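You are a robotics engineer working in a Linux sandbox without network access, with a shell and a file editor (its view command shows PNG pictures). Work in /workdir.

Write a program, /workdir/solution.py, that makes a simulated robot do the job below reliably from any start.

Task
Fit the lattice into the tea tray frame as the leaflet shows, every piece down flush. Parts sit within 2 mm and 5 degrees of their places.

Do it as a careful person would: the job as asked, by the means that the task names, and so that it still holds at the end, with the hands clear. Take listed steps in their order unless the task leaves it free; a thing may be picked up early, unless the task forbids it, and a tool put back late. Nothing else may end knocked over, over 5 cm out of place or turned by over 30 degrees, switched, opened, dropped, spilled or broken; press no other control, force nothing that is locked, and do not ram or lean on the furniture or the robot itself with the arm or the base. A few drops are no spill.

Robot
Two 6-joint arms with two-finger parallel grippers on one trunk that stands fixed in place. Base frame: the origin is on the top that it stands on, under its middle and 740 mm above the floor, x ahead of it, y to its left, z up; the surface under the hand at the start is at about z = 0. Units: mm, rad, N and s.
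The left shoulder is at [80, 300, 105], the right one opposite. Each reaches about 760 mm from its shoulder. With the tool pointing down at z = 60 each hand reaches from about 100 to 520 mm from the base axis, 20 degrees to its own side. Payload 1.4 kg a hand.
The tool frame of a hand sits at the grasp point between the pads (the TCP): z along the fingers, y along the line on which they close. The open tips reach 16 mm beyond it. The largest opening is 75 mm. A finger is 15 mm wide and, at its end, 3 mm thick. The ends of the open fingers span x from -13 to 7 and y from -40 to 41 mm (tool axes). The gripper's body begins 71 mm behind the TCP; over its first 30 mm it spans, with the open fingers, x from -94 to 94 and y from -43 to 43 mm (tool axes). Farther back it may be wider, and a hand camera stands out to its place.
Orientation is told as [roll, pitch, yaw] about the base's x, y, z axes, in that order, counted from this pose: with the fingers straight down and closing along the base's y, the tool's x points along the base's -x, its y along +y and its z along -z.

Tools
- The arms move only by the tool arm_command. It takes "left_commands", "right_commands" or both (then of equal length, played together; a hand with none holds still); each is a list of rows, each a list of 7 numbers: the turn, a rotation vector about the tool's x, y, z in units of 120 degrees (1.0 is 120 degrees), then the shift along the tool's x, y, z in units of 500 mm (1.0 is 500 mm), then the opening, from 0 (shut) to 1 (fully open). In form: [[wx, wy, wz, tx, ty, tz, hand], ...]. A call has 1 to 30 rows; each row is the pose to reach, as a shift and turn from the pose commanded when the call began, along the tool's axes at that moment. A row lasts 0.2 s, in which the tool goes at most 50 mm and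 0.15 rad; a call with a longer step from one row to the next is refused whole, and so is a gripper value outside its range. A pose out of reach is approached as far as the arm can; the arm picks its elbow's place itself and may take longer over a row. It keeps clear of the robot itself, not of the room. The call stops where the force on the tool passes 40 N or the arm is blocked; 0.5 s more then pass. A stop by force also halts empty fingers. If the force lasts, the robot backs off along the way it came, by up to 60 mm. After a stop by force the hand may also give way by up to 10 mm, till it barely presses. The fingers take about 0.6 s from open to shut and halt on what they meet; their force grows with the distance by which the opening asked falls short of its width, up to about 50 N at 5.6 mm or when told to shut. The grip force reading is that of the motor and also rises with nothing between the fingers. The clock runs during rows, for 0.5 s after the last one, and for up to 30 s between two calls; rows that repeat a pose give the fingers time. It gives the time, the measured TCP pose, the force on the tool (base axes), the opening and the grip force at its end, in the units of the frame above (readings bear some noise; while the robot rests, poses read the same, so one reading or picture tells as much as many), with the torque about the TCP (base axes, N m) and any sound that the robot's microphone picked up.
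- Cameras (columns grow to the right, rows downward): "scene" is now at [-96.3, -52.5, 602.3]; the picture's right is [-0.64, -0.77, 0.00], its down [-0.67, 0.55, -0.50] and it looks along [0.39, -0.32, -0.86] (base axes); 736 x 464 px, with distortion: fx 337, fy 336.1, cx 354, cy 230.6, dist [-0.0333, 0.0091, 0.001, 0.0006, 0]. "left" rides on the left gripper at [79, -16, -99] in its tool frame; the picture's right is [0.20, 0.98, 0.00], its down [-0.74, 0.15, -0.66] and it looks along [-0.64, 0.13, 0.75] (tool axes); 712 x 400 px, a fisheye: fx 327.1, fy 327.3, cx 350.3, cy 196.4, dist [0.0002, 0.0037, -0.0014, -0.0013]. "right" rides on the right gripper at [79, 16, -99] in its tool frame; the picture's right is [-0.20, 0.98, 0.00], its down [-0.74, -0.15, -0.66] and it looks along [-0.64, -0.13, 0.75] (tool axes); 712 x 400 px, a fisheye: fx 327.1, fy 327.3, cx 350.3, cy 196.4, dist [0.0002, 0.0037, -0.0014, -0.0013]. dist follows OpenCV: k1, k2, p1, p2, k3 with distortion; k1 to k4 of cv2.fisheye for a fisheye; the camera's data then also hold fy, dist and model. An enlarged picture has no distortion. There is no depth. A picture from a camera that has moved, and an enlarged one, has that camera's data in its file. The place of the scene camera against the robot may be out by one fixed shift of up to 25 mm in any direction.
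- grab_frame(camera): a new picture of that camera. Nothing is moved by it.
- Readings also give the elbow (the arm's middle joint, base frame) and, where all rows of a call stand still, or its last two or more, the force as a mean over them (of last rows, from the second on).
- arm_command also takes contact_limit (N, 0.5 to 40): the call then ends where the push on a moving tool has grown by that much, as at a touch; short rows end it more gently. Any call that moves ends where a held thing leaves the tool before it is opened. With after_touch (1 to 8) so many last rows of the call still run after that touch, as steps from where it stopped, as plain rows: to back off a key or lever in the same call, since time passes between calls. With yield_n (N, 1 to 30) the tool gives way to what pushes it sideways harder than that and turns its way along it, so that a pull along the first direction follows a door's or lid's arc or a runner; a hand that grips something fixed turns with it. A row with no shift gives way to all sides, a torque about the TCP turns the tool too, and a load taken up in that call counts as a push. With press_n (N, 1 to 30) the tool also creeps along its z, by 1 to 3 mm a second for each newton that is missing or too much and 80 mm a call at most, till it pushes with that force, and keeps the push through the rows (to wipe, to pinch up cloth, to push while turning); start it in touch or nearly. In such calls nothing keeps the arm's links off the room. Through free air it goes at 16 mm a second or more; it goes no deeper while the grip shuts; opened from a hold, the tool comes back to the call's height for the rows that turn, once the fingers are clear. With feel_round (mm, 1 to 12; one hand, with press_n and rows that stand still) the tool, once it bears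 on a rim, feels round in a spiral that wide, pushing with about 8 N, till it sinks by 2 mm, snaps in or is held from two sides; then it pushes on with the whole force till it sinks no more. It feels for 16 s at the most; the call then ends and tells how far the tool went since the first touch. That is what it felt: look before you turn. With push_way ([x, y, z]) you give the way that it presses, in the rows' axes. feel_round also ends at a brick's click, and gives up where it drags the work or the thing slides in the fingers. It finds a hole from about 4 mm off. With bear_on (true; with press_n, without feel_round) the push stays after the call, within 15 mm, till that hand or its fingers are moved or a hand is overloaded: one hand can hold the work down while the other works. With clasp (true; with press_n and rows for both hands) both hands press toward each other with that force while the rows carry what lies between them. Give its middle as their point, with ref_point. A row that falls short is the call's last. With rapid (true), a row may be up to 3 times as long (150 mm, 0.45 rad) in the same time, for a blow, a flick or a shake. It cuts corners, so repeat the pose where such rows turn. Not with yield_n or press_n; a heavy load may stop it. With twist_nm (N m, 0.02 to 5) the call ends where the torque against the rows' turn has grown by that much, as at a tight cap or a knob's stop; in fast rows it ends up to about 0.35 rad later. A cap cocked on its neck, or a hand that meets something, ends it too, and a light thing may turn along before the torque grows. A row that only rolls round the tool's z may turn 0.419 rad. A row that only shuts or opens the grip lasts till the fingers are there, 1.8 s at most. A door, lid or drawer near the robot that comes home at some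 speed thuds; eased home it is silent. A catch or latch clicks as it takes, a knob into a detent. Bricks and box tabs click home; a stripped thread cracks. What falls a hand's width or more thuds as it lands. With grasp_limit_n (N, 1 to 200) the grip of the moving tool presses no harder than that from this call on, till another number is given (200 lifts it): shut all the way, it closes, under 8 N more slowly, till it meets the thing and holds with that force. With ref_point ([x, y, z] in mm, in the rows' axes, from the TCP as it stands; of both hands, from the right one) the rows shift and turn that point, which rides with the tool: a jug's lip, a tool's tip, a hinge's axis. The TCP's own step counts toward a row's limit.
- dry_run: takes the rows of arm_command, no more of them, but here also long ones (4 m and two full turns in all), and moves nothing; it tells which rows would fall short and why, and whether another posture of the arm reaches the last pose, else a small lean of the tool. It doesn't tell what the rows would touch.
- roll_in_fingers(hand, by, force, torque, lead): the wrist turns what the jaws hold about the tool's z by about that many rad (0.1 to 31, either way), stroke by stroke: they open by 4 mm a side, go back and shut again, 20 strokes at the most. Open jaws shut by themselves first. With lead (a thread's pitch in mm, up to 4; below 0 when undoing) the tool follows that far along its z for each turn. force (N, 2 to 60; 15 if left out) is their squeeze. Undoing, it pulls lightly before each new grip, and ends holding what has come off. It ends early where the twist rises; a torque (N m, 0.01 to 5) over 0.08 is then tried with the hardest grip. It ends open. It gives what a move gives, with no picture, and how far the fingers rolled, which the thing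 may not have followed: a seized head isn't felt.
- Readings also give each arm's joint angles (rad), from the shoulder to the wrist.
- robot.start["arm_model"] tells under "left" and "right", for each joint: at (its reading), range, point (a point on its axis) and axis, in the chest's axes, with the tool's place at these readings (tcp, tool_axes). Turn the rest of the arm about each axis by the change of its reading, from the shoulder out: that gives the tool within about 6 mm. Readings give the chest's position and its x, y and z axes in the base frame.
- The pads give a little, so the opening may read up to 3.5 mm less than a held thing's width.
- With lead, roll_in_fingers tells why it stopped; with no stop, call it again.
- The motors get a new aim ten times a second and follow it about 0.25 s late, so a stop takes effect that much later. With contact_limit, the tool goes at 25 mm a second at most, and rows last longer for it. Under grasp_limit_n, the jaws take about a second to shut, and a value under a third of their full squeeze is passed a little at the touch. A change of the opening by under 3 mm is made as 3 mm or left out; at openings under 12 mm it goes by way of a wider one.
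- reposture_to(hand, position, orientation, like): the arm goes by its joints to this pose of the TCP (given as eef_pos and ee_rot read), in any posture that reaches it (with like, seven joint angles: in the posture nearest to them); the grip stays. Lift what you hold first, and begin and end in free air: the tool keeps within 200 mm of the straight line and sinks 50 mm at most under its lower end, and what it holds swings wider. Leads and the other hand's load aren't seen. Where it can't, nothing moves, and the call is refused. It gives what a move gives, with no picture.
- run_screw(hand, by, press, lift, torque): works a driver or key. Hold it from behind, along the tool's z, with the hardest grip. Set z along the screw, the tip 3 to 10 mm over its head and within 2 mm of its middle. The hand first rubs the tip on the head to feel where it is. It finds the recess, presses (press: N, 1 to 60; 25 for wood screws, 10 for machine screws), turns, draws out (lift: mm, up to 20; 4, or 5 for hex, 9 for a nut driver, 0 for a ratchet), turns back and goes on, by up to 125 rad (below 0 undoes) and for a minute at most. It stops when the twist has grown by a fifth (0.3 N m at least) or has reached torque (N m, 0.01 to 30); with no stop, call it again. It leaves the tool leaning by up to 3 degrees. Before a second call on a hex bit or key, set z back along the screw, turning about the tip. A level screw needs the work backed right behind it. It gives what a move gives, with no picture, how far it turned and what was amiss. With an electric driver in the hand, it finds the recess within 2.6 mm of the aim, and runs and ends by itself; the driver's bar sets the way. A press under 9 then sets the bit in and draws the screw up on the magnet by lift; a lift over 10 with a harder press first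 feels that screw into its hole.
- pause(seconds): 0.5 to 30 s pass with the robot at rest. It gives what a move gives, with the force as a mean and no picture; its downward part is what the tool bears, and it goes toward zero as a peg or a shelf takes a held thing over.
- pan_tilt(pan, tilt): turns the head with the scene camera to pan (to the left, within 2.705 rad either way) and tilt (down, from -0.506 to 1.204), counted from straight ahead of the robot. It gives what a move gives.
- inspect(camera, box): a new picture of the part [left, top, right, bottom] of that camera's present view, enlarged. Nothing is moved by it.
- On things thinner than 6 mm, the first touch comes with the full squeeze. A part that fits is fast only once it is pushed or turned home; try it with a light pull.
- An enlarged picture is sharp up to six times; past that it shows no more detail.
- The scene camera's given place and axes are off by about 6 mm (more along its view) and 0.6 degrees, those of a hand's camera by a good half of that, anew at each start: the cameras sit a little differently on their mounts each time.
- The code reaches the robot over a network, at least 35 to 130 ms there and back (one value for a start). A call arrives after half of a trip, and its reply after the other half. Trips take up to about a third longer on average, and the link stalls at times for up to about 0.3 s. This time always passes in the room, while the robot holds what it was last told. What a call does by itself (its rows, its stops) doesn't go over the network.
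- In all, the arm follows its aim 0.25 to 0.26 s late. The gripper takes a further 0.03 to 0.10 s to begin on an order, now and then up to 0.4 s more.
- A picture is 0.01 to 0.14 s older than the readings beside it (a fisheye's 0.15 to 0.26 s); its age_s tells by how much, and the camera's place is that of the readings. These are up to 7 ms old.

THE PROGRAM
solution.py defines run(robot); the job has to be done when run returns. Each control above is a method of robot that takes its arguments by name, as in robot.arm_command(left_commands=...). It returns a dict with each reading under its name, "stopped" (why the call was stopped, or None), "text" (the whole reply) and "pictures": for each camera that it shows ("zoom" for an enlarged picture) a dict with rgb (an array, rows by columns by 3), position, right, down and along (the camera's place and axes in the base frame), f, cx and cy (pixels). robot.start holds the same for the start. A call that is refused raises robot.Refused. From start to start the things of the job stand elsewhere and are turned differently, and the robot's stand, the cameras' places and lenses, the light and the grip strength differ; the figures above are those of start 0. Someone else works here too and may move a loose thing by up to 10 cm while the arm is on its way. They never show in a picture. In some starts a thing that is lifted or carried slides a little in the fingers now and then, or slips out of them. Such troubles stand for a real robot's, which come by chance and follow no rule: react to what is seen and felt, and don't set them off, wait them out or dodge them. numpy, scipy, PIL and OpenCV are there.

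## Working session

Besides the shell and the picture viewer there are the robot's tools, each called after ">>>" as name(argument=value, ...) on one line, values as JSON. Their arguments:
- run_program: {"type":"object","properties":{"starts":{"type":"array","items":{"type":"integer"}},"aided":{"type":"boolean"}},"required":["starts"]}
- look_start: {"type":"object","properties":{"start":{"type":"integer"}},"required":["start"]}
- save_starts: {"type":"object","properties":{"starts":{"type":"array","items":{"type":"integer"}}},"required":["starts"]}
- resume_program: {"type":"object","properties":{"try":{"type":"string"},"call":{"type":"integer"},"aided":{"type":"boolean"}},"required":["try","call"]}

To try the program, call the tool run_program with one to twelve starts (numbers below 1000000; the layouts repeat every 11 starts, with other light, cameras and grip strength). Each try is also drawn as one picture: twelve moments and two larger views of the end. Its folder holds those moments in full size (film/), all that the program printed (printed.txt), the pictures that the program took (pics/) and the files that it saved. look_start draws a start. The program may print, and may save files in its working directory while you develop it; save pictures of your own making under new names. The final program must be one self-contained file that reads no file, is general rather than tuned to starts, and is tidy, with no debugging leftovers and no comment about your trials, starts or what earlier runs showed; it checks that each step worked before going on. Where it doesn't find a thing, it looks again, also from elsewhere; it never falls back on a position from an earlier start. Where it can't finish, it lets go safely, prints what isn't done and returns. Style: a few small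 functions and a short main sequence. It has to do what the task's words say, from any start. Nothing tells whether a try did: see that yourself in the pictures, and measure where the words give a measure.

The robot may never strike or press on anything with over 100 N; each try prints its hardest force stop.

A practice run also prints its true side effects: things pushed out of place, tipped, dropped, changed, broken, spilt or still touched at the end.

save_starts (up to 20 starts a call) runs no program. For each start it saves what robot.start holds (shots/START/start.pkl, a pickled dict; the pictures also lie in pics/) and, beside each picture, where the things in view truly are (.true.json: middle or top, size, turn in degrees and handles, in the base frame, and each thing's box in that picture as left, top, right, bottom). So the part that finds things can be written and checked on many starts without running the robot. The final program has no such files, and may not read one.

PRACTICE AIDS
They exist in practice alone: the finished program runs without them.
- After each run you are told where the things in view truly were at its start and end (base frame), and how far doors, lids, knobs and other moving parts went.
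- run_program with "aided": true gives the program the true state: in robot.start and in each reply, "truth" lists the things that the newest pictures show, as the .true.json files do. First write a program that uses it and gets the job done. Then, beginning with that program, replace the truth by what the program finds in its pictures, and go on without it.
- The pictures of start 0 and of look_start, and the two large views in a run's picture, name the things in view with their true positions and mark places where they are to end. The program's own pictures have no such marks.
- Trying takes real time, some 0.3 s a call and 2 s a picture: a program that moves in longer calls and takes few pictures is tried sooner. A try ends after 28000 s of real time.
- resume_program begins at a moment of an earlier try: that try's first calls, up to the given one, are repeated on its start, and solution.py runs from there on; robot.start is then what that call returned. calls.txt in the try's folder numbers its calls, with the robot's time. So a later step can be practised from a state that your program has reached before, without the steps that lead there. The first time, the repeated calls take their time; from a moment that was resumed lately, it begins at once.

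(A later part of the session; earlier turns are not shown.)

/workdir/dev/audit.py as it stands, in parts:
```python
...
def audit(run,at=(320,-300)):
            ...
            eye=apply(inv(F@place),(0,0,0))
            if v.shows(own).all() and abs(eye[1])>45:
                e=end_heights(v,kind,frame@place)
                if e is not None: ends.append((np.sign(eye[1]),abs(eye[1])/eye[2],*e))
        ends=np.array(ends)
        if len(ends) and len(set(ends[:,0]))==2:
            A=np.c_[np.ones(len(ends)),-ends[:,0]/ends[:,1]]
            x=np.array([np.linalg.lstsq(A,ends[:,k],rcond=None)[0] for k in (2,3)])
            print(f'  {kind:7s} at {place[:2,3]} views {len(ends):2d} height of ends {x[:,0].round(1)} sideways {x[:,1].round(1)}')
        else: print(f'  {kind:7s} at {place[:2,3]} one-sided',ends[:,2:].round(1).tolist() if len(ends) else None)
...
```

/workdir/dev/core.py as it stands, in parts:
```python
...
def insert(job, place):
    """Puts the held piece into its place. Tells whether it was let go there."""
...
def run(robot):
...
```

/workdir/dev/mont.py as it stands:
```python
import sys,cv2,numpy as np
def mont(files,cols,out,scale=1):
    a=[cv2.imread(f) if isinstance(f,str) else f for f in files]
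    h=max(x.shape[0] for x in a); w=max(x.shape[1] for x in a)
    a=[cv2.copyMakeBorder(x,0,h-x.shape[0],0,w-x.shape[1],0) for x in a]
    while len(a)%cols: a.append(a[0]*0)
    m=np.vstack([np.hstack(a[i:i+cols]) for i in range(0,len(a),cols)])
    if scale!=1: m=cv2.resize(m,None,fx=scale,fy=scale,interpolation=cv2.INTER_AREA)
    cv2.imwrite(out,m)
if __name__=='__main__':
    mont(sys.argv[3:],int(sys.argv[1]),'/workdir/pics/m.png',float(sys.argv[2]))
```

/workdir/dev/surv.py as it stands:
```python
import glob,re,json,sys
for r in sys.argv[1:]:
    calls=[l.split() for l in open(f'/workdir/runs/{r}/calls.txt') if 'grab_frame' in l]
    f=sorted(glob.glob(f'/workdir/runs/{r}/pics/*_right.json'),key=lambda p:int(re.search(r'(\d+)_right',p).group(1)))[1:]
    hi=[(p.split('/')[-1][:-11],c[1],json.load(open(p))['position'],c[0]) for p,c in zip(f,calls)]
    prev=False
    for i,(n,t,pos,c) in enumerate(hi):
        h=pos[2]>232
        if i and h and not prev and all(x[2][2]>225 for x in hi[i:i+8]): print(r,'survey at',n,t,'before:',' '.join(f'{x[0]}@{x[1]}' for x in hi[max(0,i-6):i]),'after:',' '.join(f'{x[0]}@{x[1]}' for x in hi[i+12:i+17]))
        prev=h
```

>>> run_program(starts=[88,89,90,91,92,93,94,95,96,97,109])

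```text
start 88: the program ran to its end; ended at 952 s after 675 calls; force stops 0; side effects: none; picture: runs/053_start88/film.png
truly, at the start (base frame, mm): tea tray frame middle [320.0, -300.0, 21.0], turned -90.0 degrees; maple lattice strip middle [353.0, 44.0, 18.0], turned -180.0 degrees; maple lattice strip middle [280.0, -5.0, 18.0], turned 0.0 degrees; maple lattice strip middle [280.0, -50.0, 18.0], turned 0.0 degrees; padauk lattice strip middle [280.0, -550.0, 18.0], turned 0.0 degrees; padauk lattice strip middle [280.0, -595.0, 18.0], turned 0.0 degrees; padauk lattice strip middle [382.0, -628.0, 18.0], turned 176.0 degrees; walnut diagonal middle [84.0, -121.0, 9.0], turned -121.0 degrees; walnut diagonal middle [142.0, -377.0, 9.0], turned 45.0 degrees; walnut diagonal middle [144.0, -503.0, 14.0], turned -172.0 degrees; walnut diagonal middle [205.0, -460.0, 18.0], turned 0.0 degrees; walnut diagonal middle [295.0, -95.0, 18.0], turned 0.0 degrees; walnut diagonal middle [295.0, -140.0, 18.0], turned 0.0 degrees; walnut diagonal middle [295.0, -505.0, 18.0], turned 0.0 degrees; walnut diagonal middle [333.0, -672.0, 18.0], turned -151.0 degrees; mdf backing board middle [430.0, 250.0, 9.0], turned -90.0 degrees
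truly, at the end (base frame, mm): tea tray frame middle [320.0, -300.0, 21.0], turned -90.0 degrees; maple lattice strip middle [371.0, -300.0, 23.0], turned -90.0 degrees; maple lattice strip middle [269.0, -300.0, 23.0], turned -90.0 degrees; maple lattice strip middle [320.0, -300.0, 23.0], turned 90.0 degrees; padauk lattice strip middle [320.0, -300.0, 23.0], turned 0.0 degrees; padauk lattice strip middle [320.0, -249.0, 23.0], turned 0.0 degrees; padauk lattice strip middle [320.0, -351.0, 23.0], turned 180.0 degrees; walnut diagonal middle [294.0, -223.0, 23.0], turned -135.0 degrees; walnut diagonal middle [243.0, -325.0, 23.0], turned -45.0 degrees; walnut diagonal middle [294.0, -376.0, 23.0], turned 135.0 degrees; walnut diagonal middle [396.0, -274.0, 23.0], turned -45.0 degrees; walnut diagonal middle [345.0, -376.0, 23.0], turned 45.0 degrees; walnut diagonal middle [345.0, -223.0, 23.0], turned -45.0 degrees; walnut diagonal middle [243.0, -275.0, 23.0], turned 45.0 degrees; walnut diagonal middle [396.0, -325.0, 23.0], turned -135.0 degrees; mdf backing board middle [430.0, 250.0, 9.0], turned -90.0 degrees
All pieces are fitted and flush.

start 89: the program ran to its end; ended at 962 s after 684 calls; force stops 0; side effects: none; picture: runs/053_start89/film.png
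truly, at the start (base frame, mm): tea tray frame middle [320.0, -300.0, 21.0], turned -90.0 degrees; maple lattice strip middle [280.0, 40.0, 18.0], turned 0.0 degrees; maple lattice strip middle [280.0, -5.0, 18.0], turned 0.0 degrees; maple lattice strip middle [280.0, -50.0, 18.0], turned 0.0 degrees; padauk lattice strip middle [280.0, -550.0, 18.0], turned 0.0 degrees; padauk lattice strip middle [365.0, -590.0, 18.0], turned -9.0 degrees; padauk lattice strip middle [280.0, -640.0, 18.0], turned 0.0 degrees; walnut diagonal middle [145.0, -93.0, 14.0], turned -30.0 degrees; walnut diagonal middle [151.0, -178.0, 15.0], turned -161.0 degrees; walnut diagonal middle [259.0, -503.0, 18.0], turned 23.0 degrees; walnut diagonal middle [166.0, -503.0, 18.0], turned 8.0 degrees; walnut diagonal middle [295.0, -95.0, 18.0], turned 0.0 degrees; walnut diagonal middle [295.0, -140.0, 18.0], turned 0.0 degrees; walnut diagonal middle [353.0, -714.0, 10.0], turned -122.0 degrees; walnut diagonal middle [295.0, -460.0, 18.0], turned 0.0 degrees; mdf backing board middle [430.0, 250.0, 9.0], turned -90.0 degrees
truly, at the end (base frame, mm): tea tray frame middle [320.0, -300.0, 21.0], turned -90.0 degrees; maple lattice strip middle [320.0, -300.0, 23.0], turned 90.0 degrees; maple lattice strip middle [371.0, -300.0, 23.0], turned 90.0 degrees; maple lattice strip middle [269.0, -300.0, 23.0], turned -90.0 degrees; padauk lattice strip middle [320.0, -300.0, 23.0], turned 0.0 degrees; padauk lattice strip middle [320.0, -351.0, 23.0], turned 0.0 degrees; padauk lattice strip middle [320.0, -249.0, 23.0], turned 0.0 degrees; walnut diagonal middle [244.0, -325.0, 23.0], turned 135.0 degrees; walnut diagonal middle [244.0, -275.0, 23.0], turned -135.0 degrees; walnut diagonal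 middle [345.0, -223.0, 23.0], turned -45.0 degrees; walnut diagonal middle [295.0, -224.0, 23.0], turned 45.0 degrees; walnut diagonal middle [346.0, -376.0, 23.0], turned 45.0 degrees; walnut diagonal middle [397.0, -325.0, 23.0], turned 45.0 degrees; walnut diagonal middle [295.0, -377.0, 23.0], turned -45.0 degrees; walnut diagonal middle [397.0, -274.0, 23.0], turned -45.0 degrees; mdf backing board middle [430.0, 250.0, 9.0], turned -90.0 degrees
All pieces are fitted and flush.

start 90: the program ran to its end; ended at 1056 s after 744 calls; force stops 0; side effects: none; picture: runs/053_start90/film.png
truly, at the start (base frame, mm): tea tray frame middle [320.0, -300.0, 21.0], turned -90.0 degrees; maple lattice strip middle [361.0, 42.0, 18.0], turned -176.0 degrees; maple lattice strip middle [280.0, -5.0, 18.0], turned 0.0 degrees; maple lattice strip middle [323.0, -48.0, 18.0], turned -4.0 degrees; padauk lattice strip middle [344.0, -570.0, 18.0], turned 1.0 degrees; padauk lattice strip middle [280.0, -595.0, 18.0], turned 0.0 degrees; padauk lattice strip middle [304.0, -692.0, 18.0], turned -162.0 degrees; walnut diagonal middle [155.0, -110.0, 16.0], turned 3.0 degrees; walnut diagonal middle [148.0, -209.0, 10.0], turned -50.0 degrees; walnut diagonal middle [182.0, -469.0, 18.0], turned -53.0 degrees; walnut diagonal middle [70.0, -472.0, 9.0], turned -135.0 degrees; walnut diagonal middle [295.0, -95.0, 18.0], turned 0.0 degrees; walnut diagonal middle [295.0, -140.0, 18.0], turned 0.0 degrees; walnut diagonal middle [295.0, -505.0, 18.0], turned 0.0 degrees; walnut diagonal middle [295.0, -460.0, 18.0], turned 0.0 degrees; mdf backing board middle [430.0, 250.0, 9.0], turned -90.0 degrees
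truly, at the end (base frame, mm): tea tray frame middle [320.0, -300.0, 21.0], turned -90.0 degrees; maple lattice strip middle [269.0, -300.0, 23.0], turned 90.0 degrees; maple lattice strip middle [320.0, -300.0, 23.0], turned -90.0 degrees; maple lattice strip middle [371.0, -300.0, 23.0], turned -90.0 degrees; padauk lattice strip middle [320.0, -249.0, 23.0], turned 0.0 degrees; padauk lattice strip middle [320.0, -300.0, 23.0], turned 0.0 degrees; padauk lattice strip middle [320.0, -351.0, 23.0], turned -180.0 degrees; walnut diagonal middle [244.0, -274.0, 23.0], turned 45.0 degrees; walnut diagonal middle [294.0, -376.0, 23.0], turned 135.0 degrees; walnut diagonal middle [243.0, -325.0, 23.0], turned -45.0 degrees; walnut diagonal middle [295.0, -223.0, 23.0], turned 45.0 degrees; walnut diagonal middle [396.0, -325.0, 23.0], turned 45.0 degrees; walnut diagonal middle [345.0, -224.0, 23.0], turned -45.0 degrees; walnut diagonal middle [345.0, -377.0, 23.0], turned 45.0 degrees; walnut diagonal middle [396.0, -274.0, 23.0], turned -45.0 degrees; mdf backing board middle [430.0, 250.0, 9.0], turned -90.0 degrees
All pieces are fitted and flush.

start 91: the program ran to its end; ended at 981 s after 667 calls; force stops 0; side effects: none; picture: runs/053_start91/film.png
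truly, at the start (base frame, mm): tea tray frame middle [320.0, -300.0, 21.0], turned -90.0 degrees; maple lattice strip middle [360.0, 40.0, 18.0], turned -178.0 degrees; maple lattice strip middle [280.0, -5.0, 18.0], turned 0.0 degrees; maple lattice strip middle [280.0, -50.0, 18.0], turned 0.0 degrees; padauk lattice strip middle [280.0, -550.0, 18.0], turned 0.0 degrees; padauk lattice strip middle [280.0, -595.0, 18.0], turned 0.0 degrees; padauk lattice strip middle [280.0, -640.0, 18.0], turned 0.0 degrees; walnut diagonal middle [91.0, -83.0, 9.0], turned 132.0 degrees; walnut diagonal middle [205.0, -505.0, 18.0], turned 0.0 degrees; walnut diagonal middle [169.0, -469.0, 18.0], turned 179.0 degrees; walnut diagonal middle [295.0, -95.0, 18.0], turned 0.0 degrees; walnut diagonal middle [295.0, -140.0, 18.0], turned 0.0 degrees; walnut diagonal middle [287.0, -684.0, 18.0], turned 12.0 degrees; walnut diagonal middle [295.0, -460.0, 18.0], turned 0.0 degrees; mdf backing board middle [430.0, 250.0, 9.0], turned -90.0 degrees; lattice tray job board middle [320.0, -300.0, 5.0], turned -90.0 degrees
truly, at the end (base frame, mm): tea tray frame middle [320.0, -300.0, 21.0], turned -90.0 degrees; maple lattice strip middle [320.0, -300.0, 23.0], turned 90.0 degrees; maple lattice strip middle [269.0, -300.0, 23.0], turned 90.0 degrees; maple lattice strip middle [371.0, -300.0, 23.0], turned -90.0 degrees; padauk lattice strip middle [320.0, -300.0, 23.0], turned 0.0 degrees; padauk lattice strip middle [320.0, -351.0, 23.0], turned 0.0 degrees; padauk lattice strip middle [320.0, -249.0, 23.0], turned 0.0 degrees; walnut diagonal middle [244.0, -325.0, 23.0], turned 134.0 degrees; walnut diagonal middle [295.0, -224.0, 23.0], turned -135.0 degrees; walnut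 diagonal middle [396.0, -325.0, 23.0], turned -135.0 degrees; walnut diagonal middle [295.0, -377.0, 23.0], turned 135.0 degrees; walnut diagonal middle [346.0, -223.0, 23.0], turned -45.0 degrees; walnut diagonal middle [346.0, -376.0, 23.0], turned 45.0 degrees; walnut diagonal middle [244.0, -275.0, 23.0], turned -135.0 degrees; walnut diagonal middle [397.0, -274.0, 23.0], turned -44.0 degrees; mdf backing board middle [430.0, 250.0, 9.0], turned -90.0 degrees
All pieces are fitted and flush.

start 92: the program ran to its end; ended at 927 s after 632 calls; force stops 0; side effects: none; picture: runs/053_start92/film.png
truly, at the start (base frame, mm): tea tray frame middle [320.0, -300.0, 21.0], turned -90.0 degrees; maple lattice strip middle [280.0, 40.0, 18.0], turned 0.0 degrees; maple lattice strip middle [280.0, -5.0, 18.0], turned 0.0 degrees; maple lattice strip middle [280.0, -50.0, 18.0], turned 0.0 degrees; padauk lattice strip middle [333.0, -582.0, 18.0], turned 179.0 degrees; padauk lattice strip middle [320.0, -683.0, 18.0], turned 176.0 degrees; padauk lattice strip middle [280.0, -640.0, 18.0], turned 0.0 degrees; walnut diagonal middle [95.0, -126.0, 9.0], turned -26.0 degrees; walnut diagonal middle [203.0, -457.0, 18.0], turned -82.0 degrees; walnut diagonal middle [205.0, -505.0, 18.0], turned 0.0 degrees; walnut diagonal middle [109.0, -467.0, 9.0], turned 48.0 degrees; walnut diagonal middle [295.0, -95.0, 18.0], turned 0.0 degrees; walnut diagonal middle [295.0, -140.0, 18.0], turned 0.0 degrees; walnut diagonal middle [309.0, -531.0, 18.0], turned 115.0 degrees; walnut diagonal middle [295.0, -460.0, 18.0], turned 0.0 degrees; mdf backing board middle [430.0, 250.0, 9.0], turned -90.0 degrees
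truly, at the end (base frame, mm): tea tray frame middle [320.0, -300.0, 21.0], turned -90.0 degrees; maple lattice strip middle [371.0, -300.0, 23.0], turned -90.0 degrees; maple lattice strip middle [269.0, -300.0, 23.0], turned 90.0 degrees; maple lattice strip middle [320.0, -300.0, 23.0], turned 90.0 degrees; padauk lattice strip middle [320.0, -300.0, 23.0], turned 180.0 degrees; padauk lattice strip middle [320.0, -351.0, 23.0], turned -180.0 degrees; padauk lattice strip middle [320.0, -249.0, 23.0], turned 0.0 degrees; walnut diagonal middle [294.0, -224.0, 23.0], turned -135.0 degrees; walnut diagonal middle [243.0, -274.0, 23.0], turned 45.0 degrees; walnut diagonal middle [396.0, -325.0, 23.0], turned 45.0 degrees; walnut diagonal middle [294.0, -376.0, 23.0], turned -45.0 degrees; walnut diagonal middle [345.0, -224.0, 23.0], turned -45.0 degrees; walnut diagonal middle [345.0, -377.0, 23.0], turned 45.0 degrees; walnut diagonal middle [244.0, -325.0, 23.0], turned 135.0 degrees; walnut diagonal middle [396.0, -274.0, 23.0], turned -44.0 degrees; mdf backing board middle [430.0, 250.0, 9.0], turned -90.0 degrees
All pieces are fitted and flush.

start 93: the program ran to its end; ended at 993 s after 714 calls; force stops 0; side effects: none; picture: runs/053_start93/film.png
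truly, at the start (base frame, mm): tea tray frame middle [320.0, -300.0, 21.0], turned -90.0 degrees; maple lattice strip middle [280.0, 40.0, 18.0], turned 0.0 degrees; maple lattice strip middle [280.0, -5.0, 18.0], turned 0.0 degrees; maple lattice strip middle [280.0, -50.0, 18.0], turned 0.0 degrees; padauk lattice strip middle [280.0, -550.0, 18.0], turned 0.0 degrees; padauk lattice strip middle [357.0, -685.0, 18.0], turned 172.0 degrees; padauk lattice strip middle [374.0, -592.0, 18.0], turned 11.0 degrees; walnut diagonal middle [156.0, -115.0, 9.0], turned 86.0 degrees; walnut diagonal middle [106.0, -186.0, 9.0], turned -99.0 degrees; walnut diagonal middle [205.0, -505.0, 18.0], turned 0.0 degrees; walnut diagonal middle [100.0, -509.0, 9.0], turned -60.0 degrees; walnut diagonal middle [295.0, -95.0, 18.0], turned 0.0 degrees; walnut diagonal middle [295.0, -140.0, 18.0], turned 0.0 degrees; walnut diagonal middle [295.0, -505.0, 18.0], turned 0.0 degrees; walnut diagonal middle [291.0, -432.0, 18.0], turned -2.0 degrees; mdf backing board middle [430.0, 250.0, 9.0], turned -90.0 degrees
truly, at the end (base frame, mm): tea tray frame middle [320.0, -300.0, 21.0], turned -90.0 degrees; maple lattice strip middle [320.0, -300.0, 23.0], turned 90.0 degrees; maple lattice strip middle [269.0, -300.0, 23.0], turned 90.0 degrees; maple lattice strip middle [371.0, -300.0, 23.0], turned 90.0 degrees; padauk lattice strip middle [320.0, -300.0, 23.0], turned 0.0 degrees; padauk lattice strip middle [320.0, -351.0, 23.0], turned -180.0 degrees; padauk lattice strip middle [320.0, -249.0, 23.0], turned 0.0 degrees; walnut diagonal middle [294.0, -223.0, 23.0], turned 45.0 degrees; walnut diagonal middle [244.0, -325.0, 23.0], turned 135.0 degrees; walnut diagonal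 middle [243.0, -274.0, 23.0], turned 45.0 degrees; walnut diagonal middle [294.0, -376.0, 23.0], turned -45.0 degrees; walnut diagonal middle [345.0, -223.0, 23.0], turned -45.0 degrees; walnut diagonal middle [396.0, -325.0, 23.0], turned 45.0 degrees; walnut diagonal middle [396.0, -275.0, 23.0], turned -45.0 degrees; walnut diagonal middle [346.0, -377.0, 23.0], turned 45.0 degrees; mdf backing board middle [430.0, 250.0, 9.0], turned -90.0 degrees
Looking again: the piece has left the fingers.
All pieces are fitted and flush.

start 94: the program ran to its end; ended at 922 s after 636 calls; force stops 0; side effects: none; picture: runs/053_start94/film.png
truly, at the start (base frame, mm): tea tray frame middle [320.0, -300.0, 21.0], turned -90.0 degrees; maple lattice strip middle [280.0, 40.0, 18.0], turned 0.0 degrees; maple lattice strip middle [280.0, -5.0, 18.0], turned 0.0 degrees; maple lattice strip middle [280.0, -50.0, 18.0], turned 0.0 degrees; padauk lattice strip middle [280.0, -550.0, 18.0], turned 0.0 degrees; padauk lattice strip middle [374.0, -598.0, 18.0], turned 4.0 degrees; padauk lattice strip middle [280.0, -640.0, 18.0], turned 0.0 degrees; walnut diagonal middle [142.0, -110.0, 14.0], turned 16.0 degrees; walnut diagonal middle [94.0, -159.0, 9.0], turned 16.0 degrees; walnut diagonal middle [67.0, -463.0, 9.0], turned 166.0 degrees; walnut diagonal middle [220.0, -482.0, 18.0], turned -130.0 degrees; walnut diagonal middle [295.0, -95.0, 18.0], turned 0.0 degrees; walnut diagonal middle [295.0, -140.0, 18.0], turned 0.0 degrees; walnut diagonal middle [295.0, -460.0, 18.0], turned 0.0 degrees; mdf backing board middle [430.0, 250.0, 9.0], turned -90.0 degrees; buffing cloth middle [128.0, -859.0, 20.0], its own corners [[16.0,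 -883.0, 1.0], [123.0, -880.0, 1.0], [251.0, -781.0, 1.0], [109.0, -914.0, 22.0]], 20% lying open
truly, at the end (base frame, mm): tea tray frame middle [320.0, -300.0, 21.0], turned -90.0 degrees; maple lattice strip middle [269.0, -300.0, 23.0], turned 90.0 degrees; maple lattice strip middle [320.0, -300.0, 23.0], turned 90.0 degrees; maple lattice strip middle [371.0, -300.0, 23.0], turned 90.0 degrees; padauk lattice strip middle [320.0, -350.0, 23.0], turned 0.0 degrees; padauk lattice strip middle [320.0, -299.0, 23.0], turned 0.0 degrees; padauk lattice strip middle [320.0, -248.0, 23.0], turned 0.0 degrees; walnut diagonal middle [243.0, -325.0, 23.0], turned -45.0 degrees; walnut diagonal middle [244.0, -274.0, 23.0], turned 45.0 degrees; walnut diagonal middle [294.0, -223.0, 23.0], turned 45.0 degrees; walnut diagonal middle [397.0, -274.0, 23.0], turned 135.0 degrees; walnut diagonal middle [345.0, -376.0, 23.0], turned 45.0 degrees; walnut diagonal middle [345.0, -223.0, 23.0], turned -45.0 degrees; walnut diagonal middle [294.0, -376.0, 23.0], turned -45.0 degrees; walnut diagonal middle [397.0, -325.0, 23.0], turned 45.0 degrees; mdf backing board middle [430.0, 250.0, 9.0], turned -90.0 degrees
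All pieces are fitted and flush.

start 95: the program ran to its end; ended at 1121 s after 778 calls; force stops 0; side effects: none; picture: runs/053_start95/film.png
truly, at the start (base frame, mm): tea tray frame middle [320.0, -300.0, 21.0], turned -90.0 degrees; maple lattice strip middle [280.0, 40.0, 18.0], turned 0.0 degrees; maple lattice strip middle [280.0, -5.0, 18.0], turned 0.0 degrees; maple lattice strip middle [280.0, -50.0, 18.0], turned 0.0 degrees; padauk lattice strip middle [323.0, -532.0, 18.0], turned -177.0 degrees; padauk lattice strip middle [280.0, -595.0, 18.0], turned 0.0 degrees; padauk lattice strip middle [280.0, -640.0, 18.0], turned 0.0 degrees; walnut diagonal middle [205.0, -95.0, 18.0], turned 0.0 degrees; walnut diagonal middle [142.0, -149.0, 13.0], turned -141.0 degrees; walnut diagonal middle [76.0, -477.0, 9.0], turned 84.0 degrees; walnut diagonal middle [205.0, -460.0, 18.0], turned 0.0 degrees; walnut diagonal middle [295.0, -95.0, 18.0], turned 0.0 degrees; walnut diagonal middle [295.0, -140.0, 18.0], turned 0.0 degrees; walnut diagonal middle [295.0, -505.0, 18.0], turned 0.0 degrees; walnut diagonal middle [347.0, -713.0, 5.0], turned -8.0 degrees; mdf backing board middle [430.0, 250.0, 9.0], turned -90.0 degrees
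truly, at the end (base frame, mm): tea tray frame middle [320.0, -300.0, 21.0], turned -90.0 degrees; maple lattice strip middle [269.0, -300.0, 23.0], turned 90.0 degrees; maple lattice strip middle [320.0, -300.0, 23.0], turned 90.0 degrees; maple lattice strip middle [371.0, -300.0, 23.0], turned 90.0 degrees; padauk lattice strip middle [320.0, -351.0, 23.0], turned -180.0 degrees; padauk lattice strip middle [320.0, -300.0, 23.0], turned 0.0 degrees; padauk lattice strip middle [320.0, -249.0, 23.0], turned 0.0 degrees; walnut diagonal middle [397.0, -274.0, 23.0], turned -45.0 degrees; walnut diagonal middle [294.0, -224.0, 23.0], turned 45.0 degrees; walnut diagonal middle [243.0, -326.0, 23.0], turned 135.0 degrees; walnut diagonal middle [396.0, -325.0, 23.0], turned 46.0 degrees; walnut diagonal middle [345.0, -377.0, 23.0], turned 45.0 degrees; walnut diagonal middle [345.0, -223.0, 23.0], turned -45.0 degrees; walnut diagonal middle [244.0, -275.0, 23.0], turned 45.0 degrees; walnut diagonal middle [294.0, -377.0, 23.0], turned 135.0 degrees; mdf backing board middle [430.0, 250.0, 9.0], turned -90.0 degrees
Looking again: the fingers have missed a walnut piece.
All pieces are fitted and flush.

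start 96: the program ran to its end; ended at 896 s after 628 calls; force stops 0; side effects: none; picture: runs/053_start96/film.png
truly, at the start (base frame, mm): tea tray frame middle [320.0, -300.0, 21.0], turned -90.0 degrees; maple lattice strip middle [280.0, 40.0, 18.0], turned 0.0 degrees; maple lattice strip middle [280.0, -5.0, 18.0], turned 0.0 degrees; maple lattice strip middle [390.0, -40.0, 18.0], turned -177.0 degrees; padauk lattice strip middle [283.0, -567.0, 18.0], turned 178.0 degrees; padauk lattice strip middle [280.0, -595.0, 18.0], turned 0.0 degrees; padauk lattice strip middle [280.0, -640.0, 18.0], turned 0.0 degrees; walnut diagonal middle [112.0, -108.0, 9.0], turned -9.0 degrees; walnut diagonal middle [130.0, -176.0, 9.0], turned 51.0 degrees; walnut diagonal middle [110.0, -485.0, 9.0], turned 72.0 degrees; walnut diagonal middle [218.0, -473.0, 18.0], turned 170.0 degrees; walnut diagonal middle [295.0, -95.0, 18.0], turned 0.0 degrees; walnut diagonal middle [295.0, -140.0, 18.0], turned 0.0 degrees; walnut diagonal middle [295.0, -505.0, 18.0], turned 0.0 degrees; walnut diagonal middle [295.0, -460.0, 18.0], turned 0.0 degrees; mdf backing board middle [430.0, 250.0, 9.0], turned -90.0 degrees
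truly, at the end (base frame, mm): tea tray frame middle [320.0, -300.0, 21.0], turned -90.0 degrees; maple lattice strip middle [371.0, -300.0, 23.0], turned -90.0 degrees; maple lattice strip middle [269.0, -300.0, 23.0], turned 90.0 degrees; maple lattice strip middle [320.0, -300.0, 23.0], turned 90.0 degrees; padauk lattice strip middle [320.0, -351.0, 23.0], turned 180.0 degrees; padauk lattice strip middle [320.0, -300.0, 23.0], turned 0.0 degrees; padauk lattice strip middle [320.0, -249.0, 23.0], turned 0.0 degrees; walnut diagonal middle [295.0, -224.0, 23.0], turned -135.0 degrees; walnut diagonal middle [244.0, -326.0, 23.0], turned -45.0 degrees; walnut diagonal middle [295.0, -376.0, 23.0], turned 135.0 degrees; walnut diagonal middle [397.0, -325.0, 23.0], turned -135.0 degrees; walnut diagonal middle [346.0, -376.0, 23.0], turned 45.0 degrees; walnut diagonal middle [345.0, -223.0, 23.0], turned -45.0 degrees; walnut diagonal middle [244.0, -275.0, 23.0], turned 45.0 degrees; walnut diagonal middle [397.0, -275.0, 23.0], turned -45.0 degrees; mdf backing board middle [430.0, 250.0, 9.0], turned -90.0 degrees
All pieces are fitted and flush.

start 97: the program ran to its end; ended at 1075 s after 773 calls; force stops 0; side effects: none; picture: runs/053_start97/film.png
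truly, at the start (base frame, mm): tea tray frame middle [320.0, -300.0, 21.0], turned -90.0 degrees; maple lattice strip middle [323.0, 17.0, 18.0], turned -180.0 degrees; maple lattice strip middle [280.0, -5.0, 18.0], turned 0.0 degrees; maple lattice strip middle [365.0, -49.0, 18.0], turned -177.0 degrees; padauk lattice strip middle [280.0, -550.0, 18.0], turned 0.0 degrees; padauk lattice strip middle [280.0, -595.0, 18.0], turned 0.0 degrees; padauk lattice strip middle [280.0, -640.0, 18.0], turned 0.0 degrees; walnut diagonal middle [205.0, -95.0, 18.0], turned 0.0 degrees; walnut diagonal middle [145.0, -296.0, 14.0], turned -26.0 degrees; walnut diagonal middle [80.0, -473.0, 9.0], turned -105.0 degrees; walnut diagonal middle [205.0, -460.0, 18.0], turned 0.0 degrees; walnut diagonal middle [295.0, -95.0, 18.0], turned 0.0 degrees; walnut diagonal middle [295.0, -140.0, 18.0], turned 0.0 degrees; walnut diagonal middle [277.0, -712.0, 5.0], turned -6.0 degrees; walnut diagonal middle [295.0, -460.0, 18.0], turned 0.0 degrees; mdf backing board middle [430.0, 250.0, 9.0], turned -90.0 degrees
truly, at the end (base frame, mm): tea tray frame middle [320.0, -300.0, 21.0], turned -90.0 degrees; maple lattice strip middle [269.0, -300.0, 23.0], turned 90.0 degrees; maple lattice strip middle [320.0, -300.0, 23.0], turned 90.0 degrees; maple lattice strip middle [371.0, -300.0, 23.0], turned -90.0 degrees; padauk lattice strip middle [320.0, -351.0, 23.0], turned 0.0 degrees; padauk lattice strip middle [320.0, -300.0, 23.0], turned 0.0 degrees; padauk lattice strip middle [320.0, -249.0, 23.0], turned 0.0 degrees; walnut diagonal middle [346.0, -377.0, 23.0], turned 45.0 degrees; walnut diagonal middle [294.0, -377.0, 23.0], turned -45.0 degrees; walnut diagonal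 middle [295.0, -223.0, 23.0], turned 45.0 degrees; walnut diagonal middle [345.0, -223.0, 23.0], turned -45.0 degrees; walnut diagonal middle [243.0, -274.0, 23.0], turned 45.0 degrees; walnut diagonal middle [397.0, -274.0, 23.0], turned -45.0 degrees; walnut diagonal middle [244.0, -325.0, 23.0], turned 135.0 degrees; walnut diagonal middle [397.0, -325.0, 23.0], turned 45.0 degrees; mdf backing board middle [430.0, 250.0, 9.0], turned -90.0 degrees
All pieces are fitted and flush.

start 109: the program ran to its end; ended at 1088 s after 763 calls; force stops 0; side effects: none; picture: runs/053_start109/film.png
truly, at the start (base frame, mm): tea tray frame middle [320.0, -300.0, 21.0], turned -90.0 degrees; maple lattice strip middle [280.0, 40.0, 18.0], turned 0.0 degrees; maple lattice strip middle [280.0, -5.0, 18.0], turned 0.0 degrees; maple lattice strip middle [280.0, -50.0, 18.0], turned 0.0 degrees; padauk lattice strip middle [280.0, -550.0, 18.0], turned 0.0 degrees; padauk lattice strip middle [280.0, -595.0, 18.0], turned 0.0 degrees; padauk lattice strip middle [280.0, -640.0, 18.0], turned 0.0 degrees; walnut diagonal middle [168.0, -108.0, 18.0], turned -81.0 degrees; walnut diagonal middle [152.0, -300.0, 5.0], turned -96.0 degrees; walnut diagonal middle [233.0, -477.0, 18.0], turned 92.0 degrees; walnut diagonal middle [80.0, -468.0, 9.0], turned -166.0 degrees; walnut diagonal middle [295.0, -95.0, 18.0], turned 0.0 degrees; walnut diagonal middle [295.0, -140.0, 18.0], turned 0.0 degrees; walnut diagonal middle [285.0, -716.0, 5.0], turned -5.0 degrees; walnut diagonal middle [295.0, -460.0, 18.0], turned 0.0 degrees; mdf backing board middle [430.0, 250.0, 9.0], turned -90.0 degrees
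truly, at the end (base frame, mm): 
All pieces are fitted and flush.
```

```bash
cd /workdir; python dev/audit.py 053_start109 | cut -c1-100 | sed 's/height of ends/h/; s/sideways/s/; s/  */ /g'; python dev/surv.py 053_start93 053_start95; python - <<'E'
import subprocess,re,glob,sys
sys.path.insert(0,'/workdir/dev')
from mont import mont
out=[]
for r in ('053_start93','053_start95'):
    t=subprocess.run(['python','/workdir/dev/surv.py',r],capture_output=True,text=True).stdout.splitlines()[0]
    b=re.findall(r'(\d+)@',t.split('after:')[0]); a=re.findall(r'(\d+)@',t.split('after:')[1])
    out+=[f'/workdir/runs/{r}/pics/{n}_right.png' for n in (b[-2],b[-1],a[2])]
f=sorted(glob.glob('/workdir/runs/053_start109/pics/*_right.png'),key=lambda p:int(re.search(r'(\d+)_right',p).group(1)))
out+=[f[-22],f[-21],f[-2]]
mont(out,3,'/workdir/pics/m.png',0.65)
E
```

```text
053_start109 28 views
 maple at [51. 0.] one-sided [[0.0, 0.0], [0.0, 0.0], [0.0, 0.0], [1.0, -2.0], [0.5, -1.0]]
 maple at [0. 0.] one-sided [[0.0, 0.0], [0.0, -0.5], [1.5, -1.0]]
 maple at [-51. 0.] one-sided None
 padauk at [ 0. 51.] one-sided [[0.0, 0.0], [-0.5, 0.0], [-0.5, 0.0]]
 padauk at [0. 0.] views 6 h [-0.2 0. ] s [-0.2 -0. ]
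 padauk at [ 0. -51.] one-sided [[0.0, 0.0], [0.0, 0.0], [0.0, 0.0], [0.0, 0.0], [0.0, -0.5]]
 walnut at [76.5 25.5] views 15 h [-0.3 -1. ] s [-0.3 -0.1]
 walnut at [ 76.5 -25.5] views 16 h [-0.2 -0. ] s [0.7 1. ]
 walnut at [25.5 76.5] views 10 h [-0.6 -0.8] s [-0.3 -0.3]
 walnut at [ 25.5 -76.5] views 13 h [-0.3 -0.9] s [0.4 0. ]
 walnut at [-76.5 25.5] views 10 h [-0.4 -0.3] s [0.3 0.3]
 walnut at [-76.5 -25.5] views 7 h [-0.8 -0.8] s [-0.2 -0.2]
 walnut at [-25.5 76.5] views 12 h [-0.9 -0.9] s [0.4 0.3]
 walnut at [-25.5 -76.5] views 10 h [-0.3 -0.9] s [0.6 0.3]
053_start93 survey at 327 431.0 before: 268@355.7 280@370.1 286@375.2 307@404.7 309@407.3 313@410.7 after: 354@471.2 356@474.0 359@479.9 368@493.1 371@496.2
053_start95 survey at 565 730.6 before: 520@672.8 523@677.6 527@680.9 547@702.3 550@705.6 553@712.1 after: 593@768.3 595@770.9 598@775.6 619@805.6 639@839.1
```

View /workdir/pics/m.png

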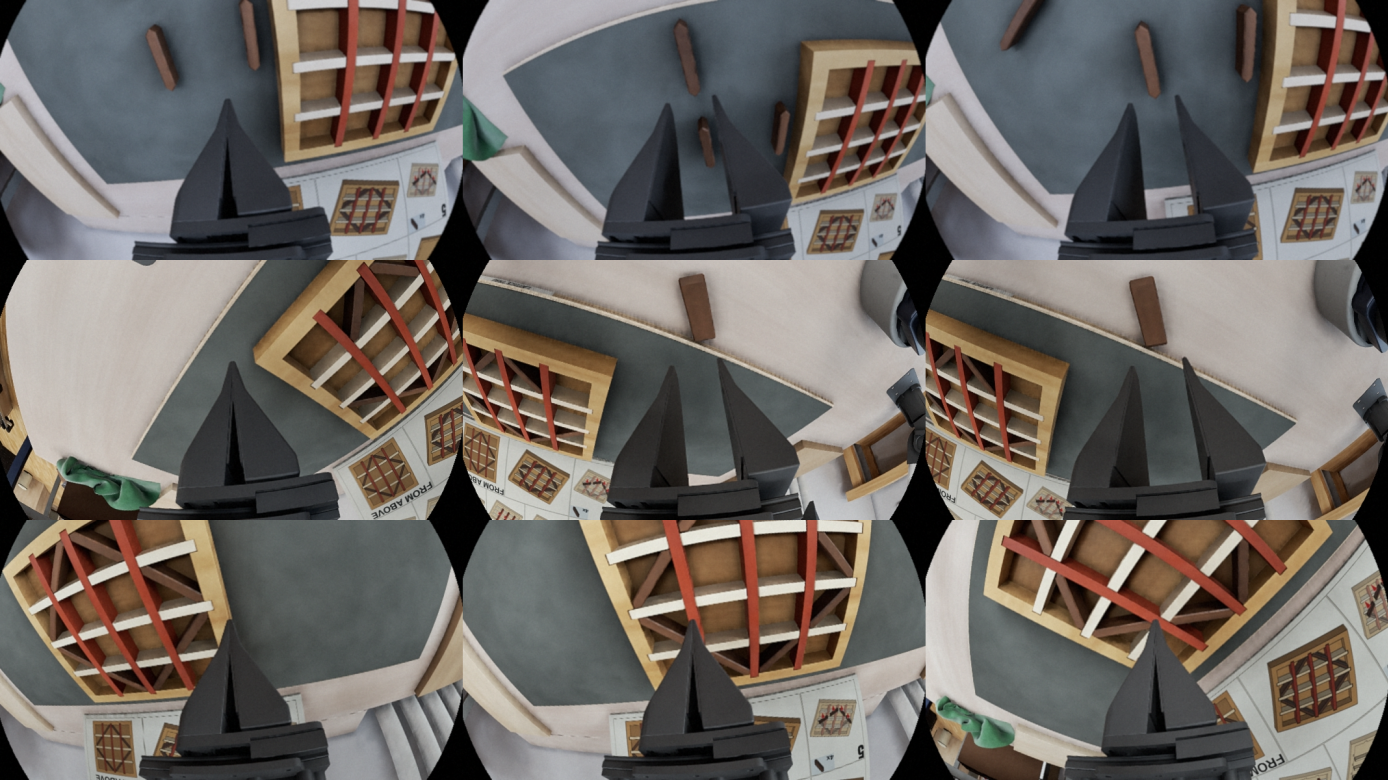

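```bash
cd /workdir && cmp solution.py runs/053_start109/solution.py && cmp solution.py dev/core.py && echo same; grep -nE "^(import|from) |open\(|pickle|truth|imwrite|sys\.path" solution.py; grep -c "print(" solution.py
```

```text
same
5:from itertools import product
7:import cv2
8:import numpy as np
9:from scipy.optimize import least_squares
10:from scipy.spatial import ConvexHull
11:from scipy.spatial.transform import Rotation
4
```

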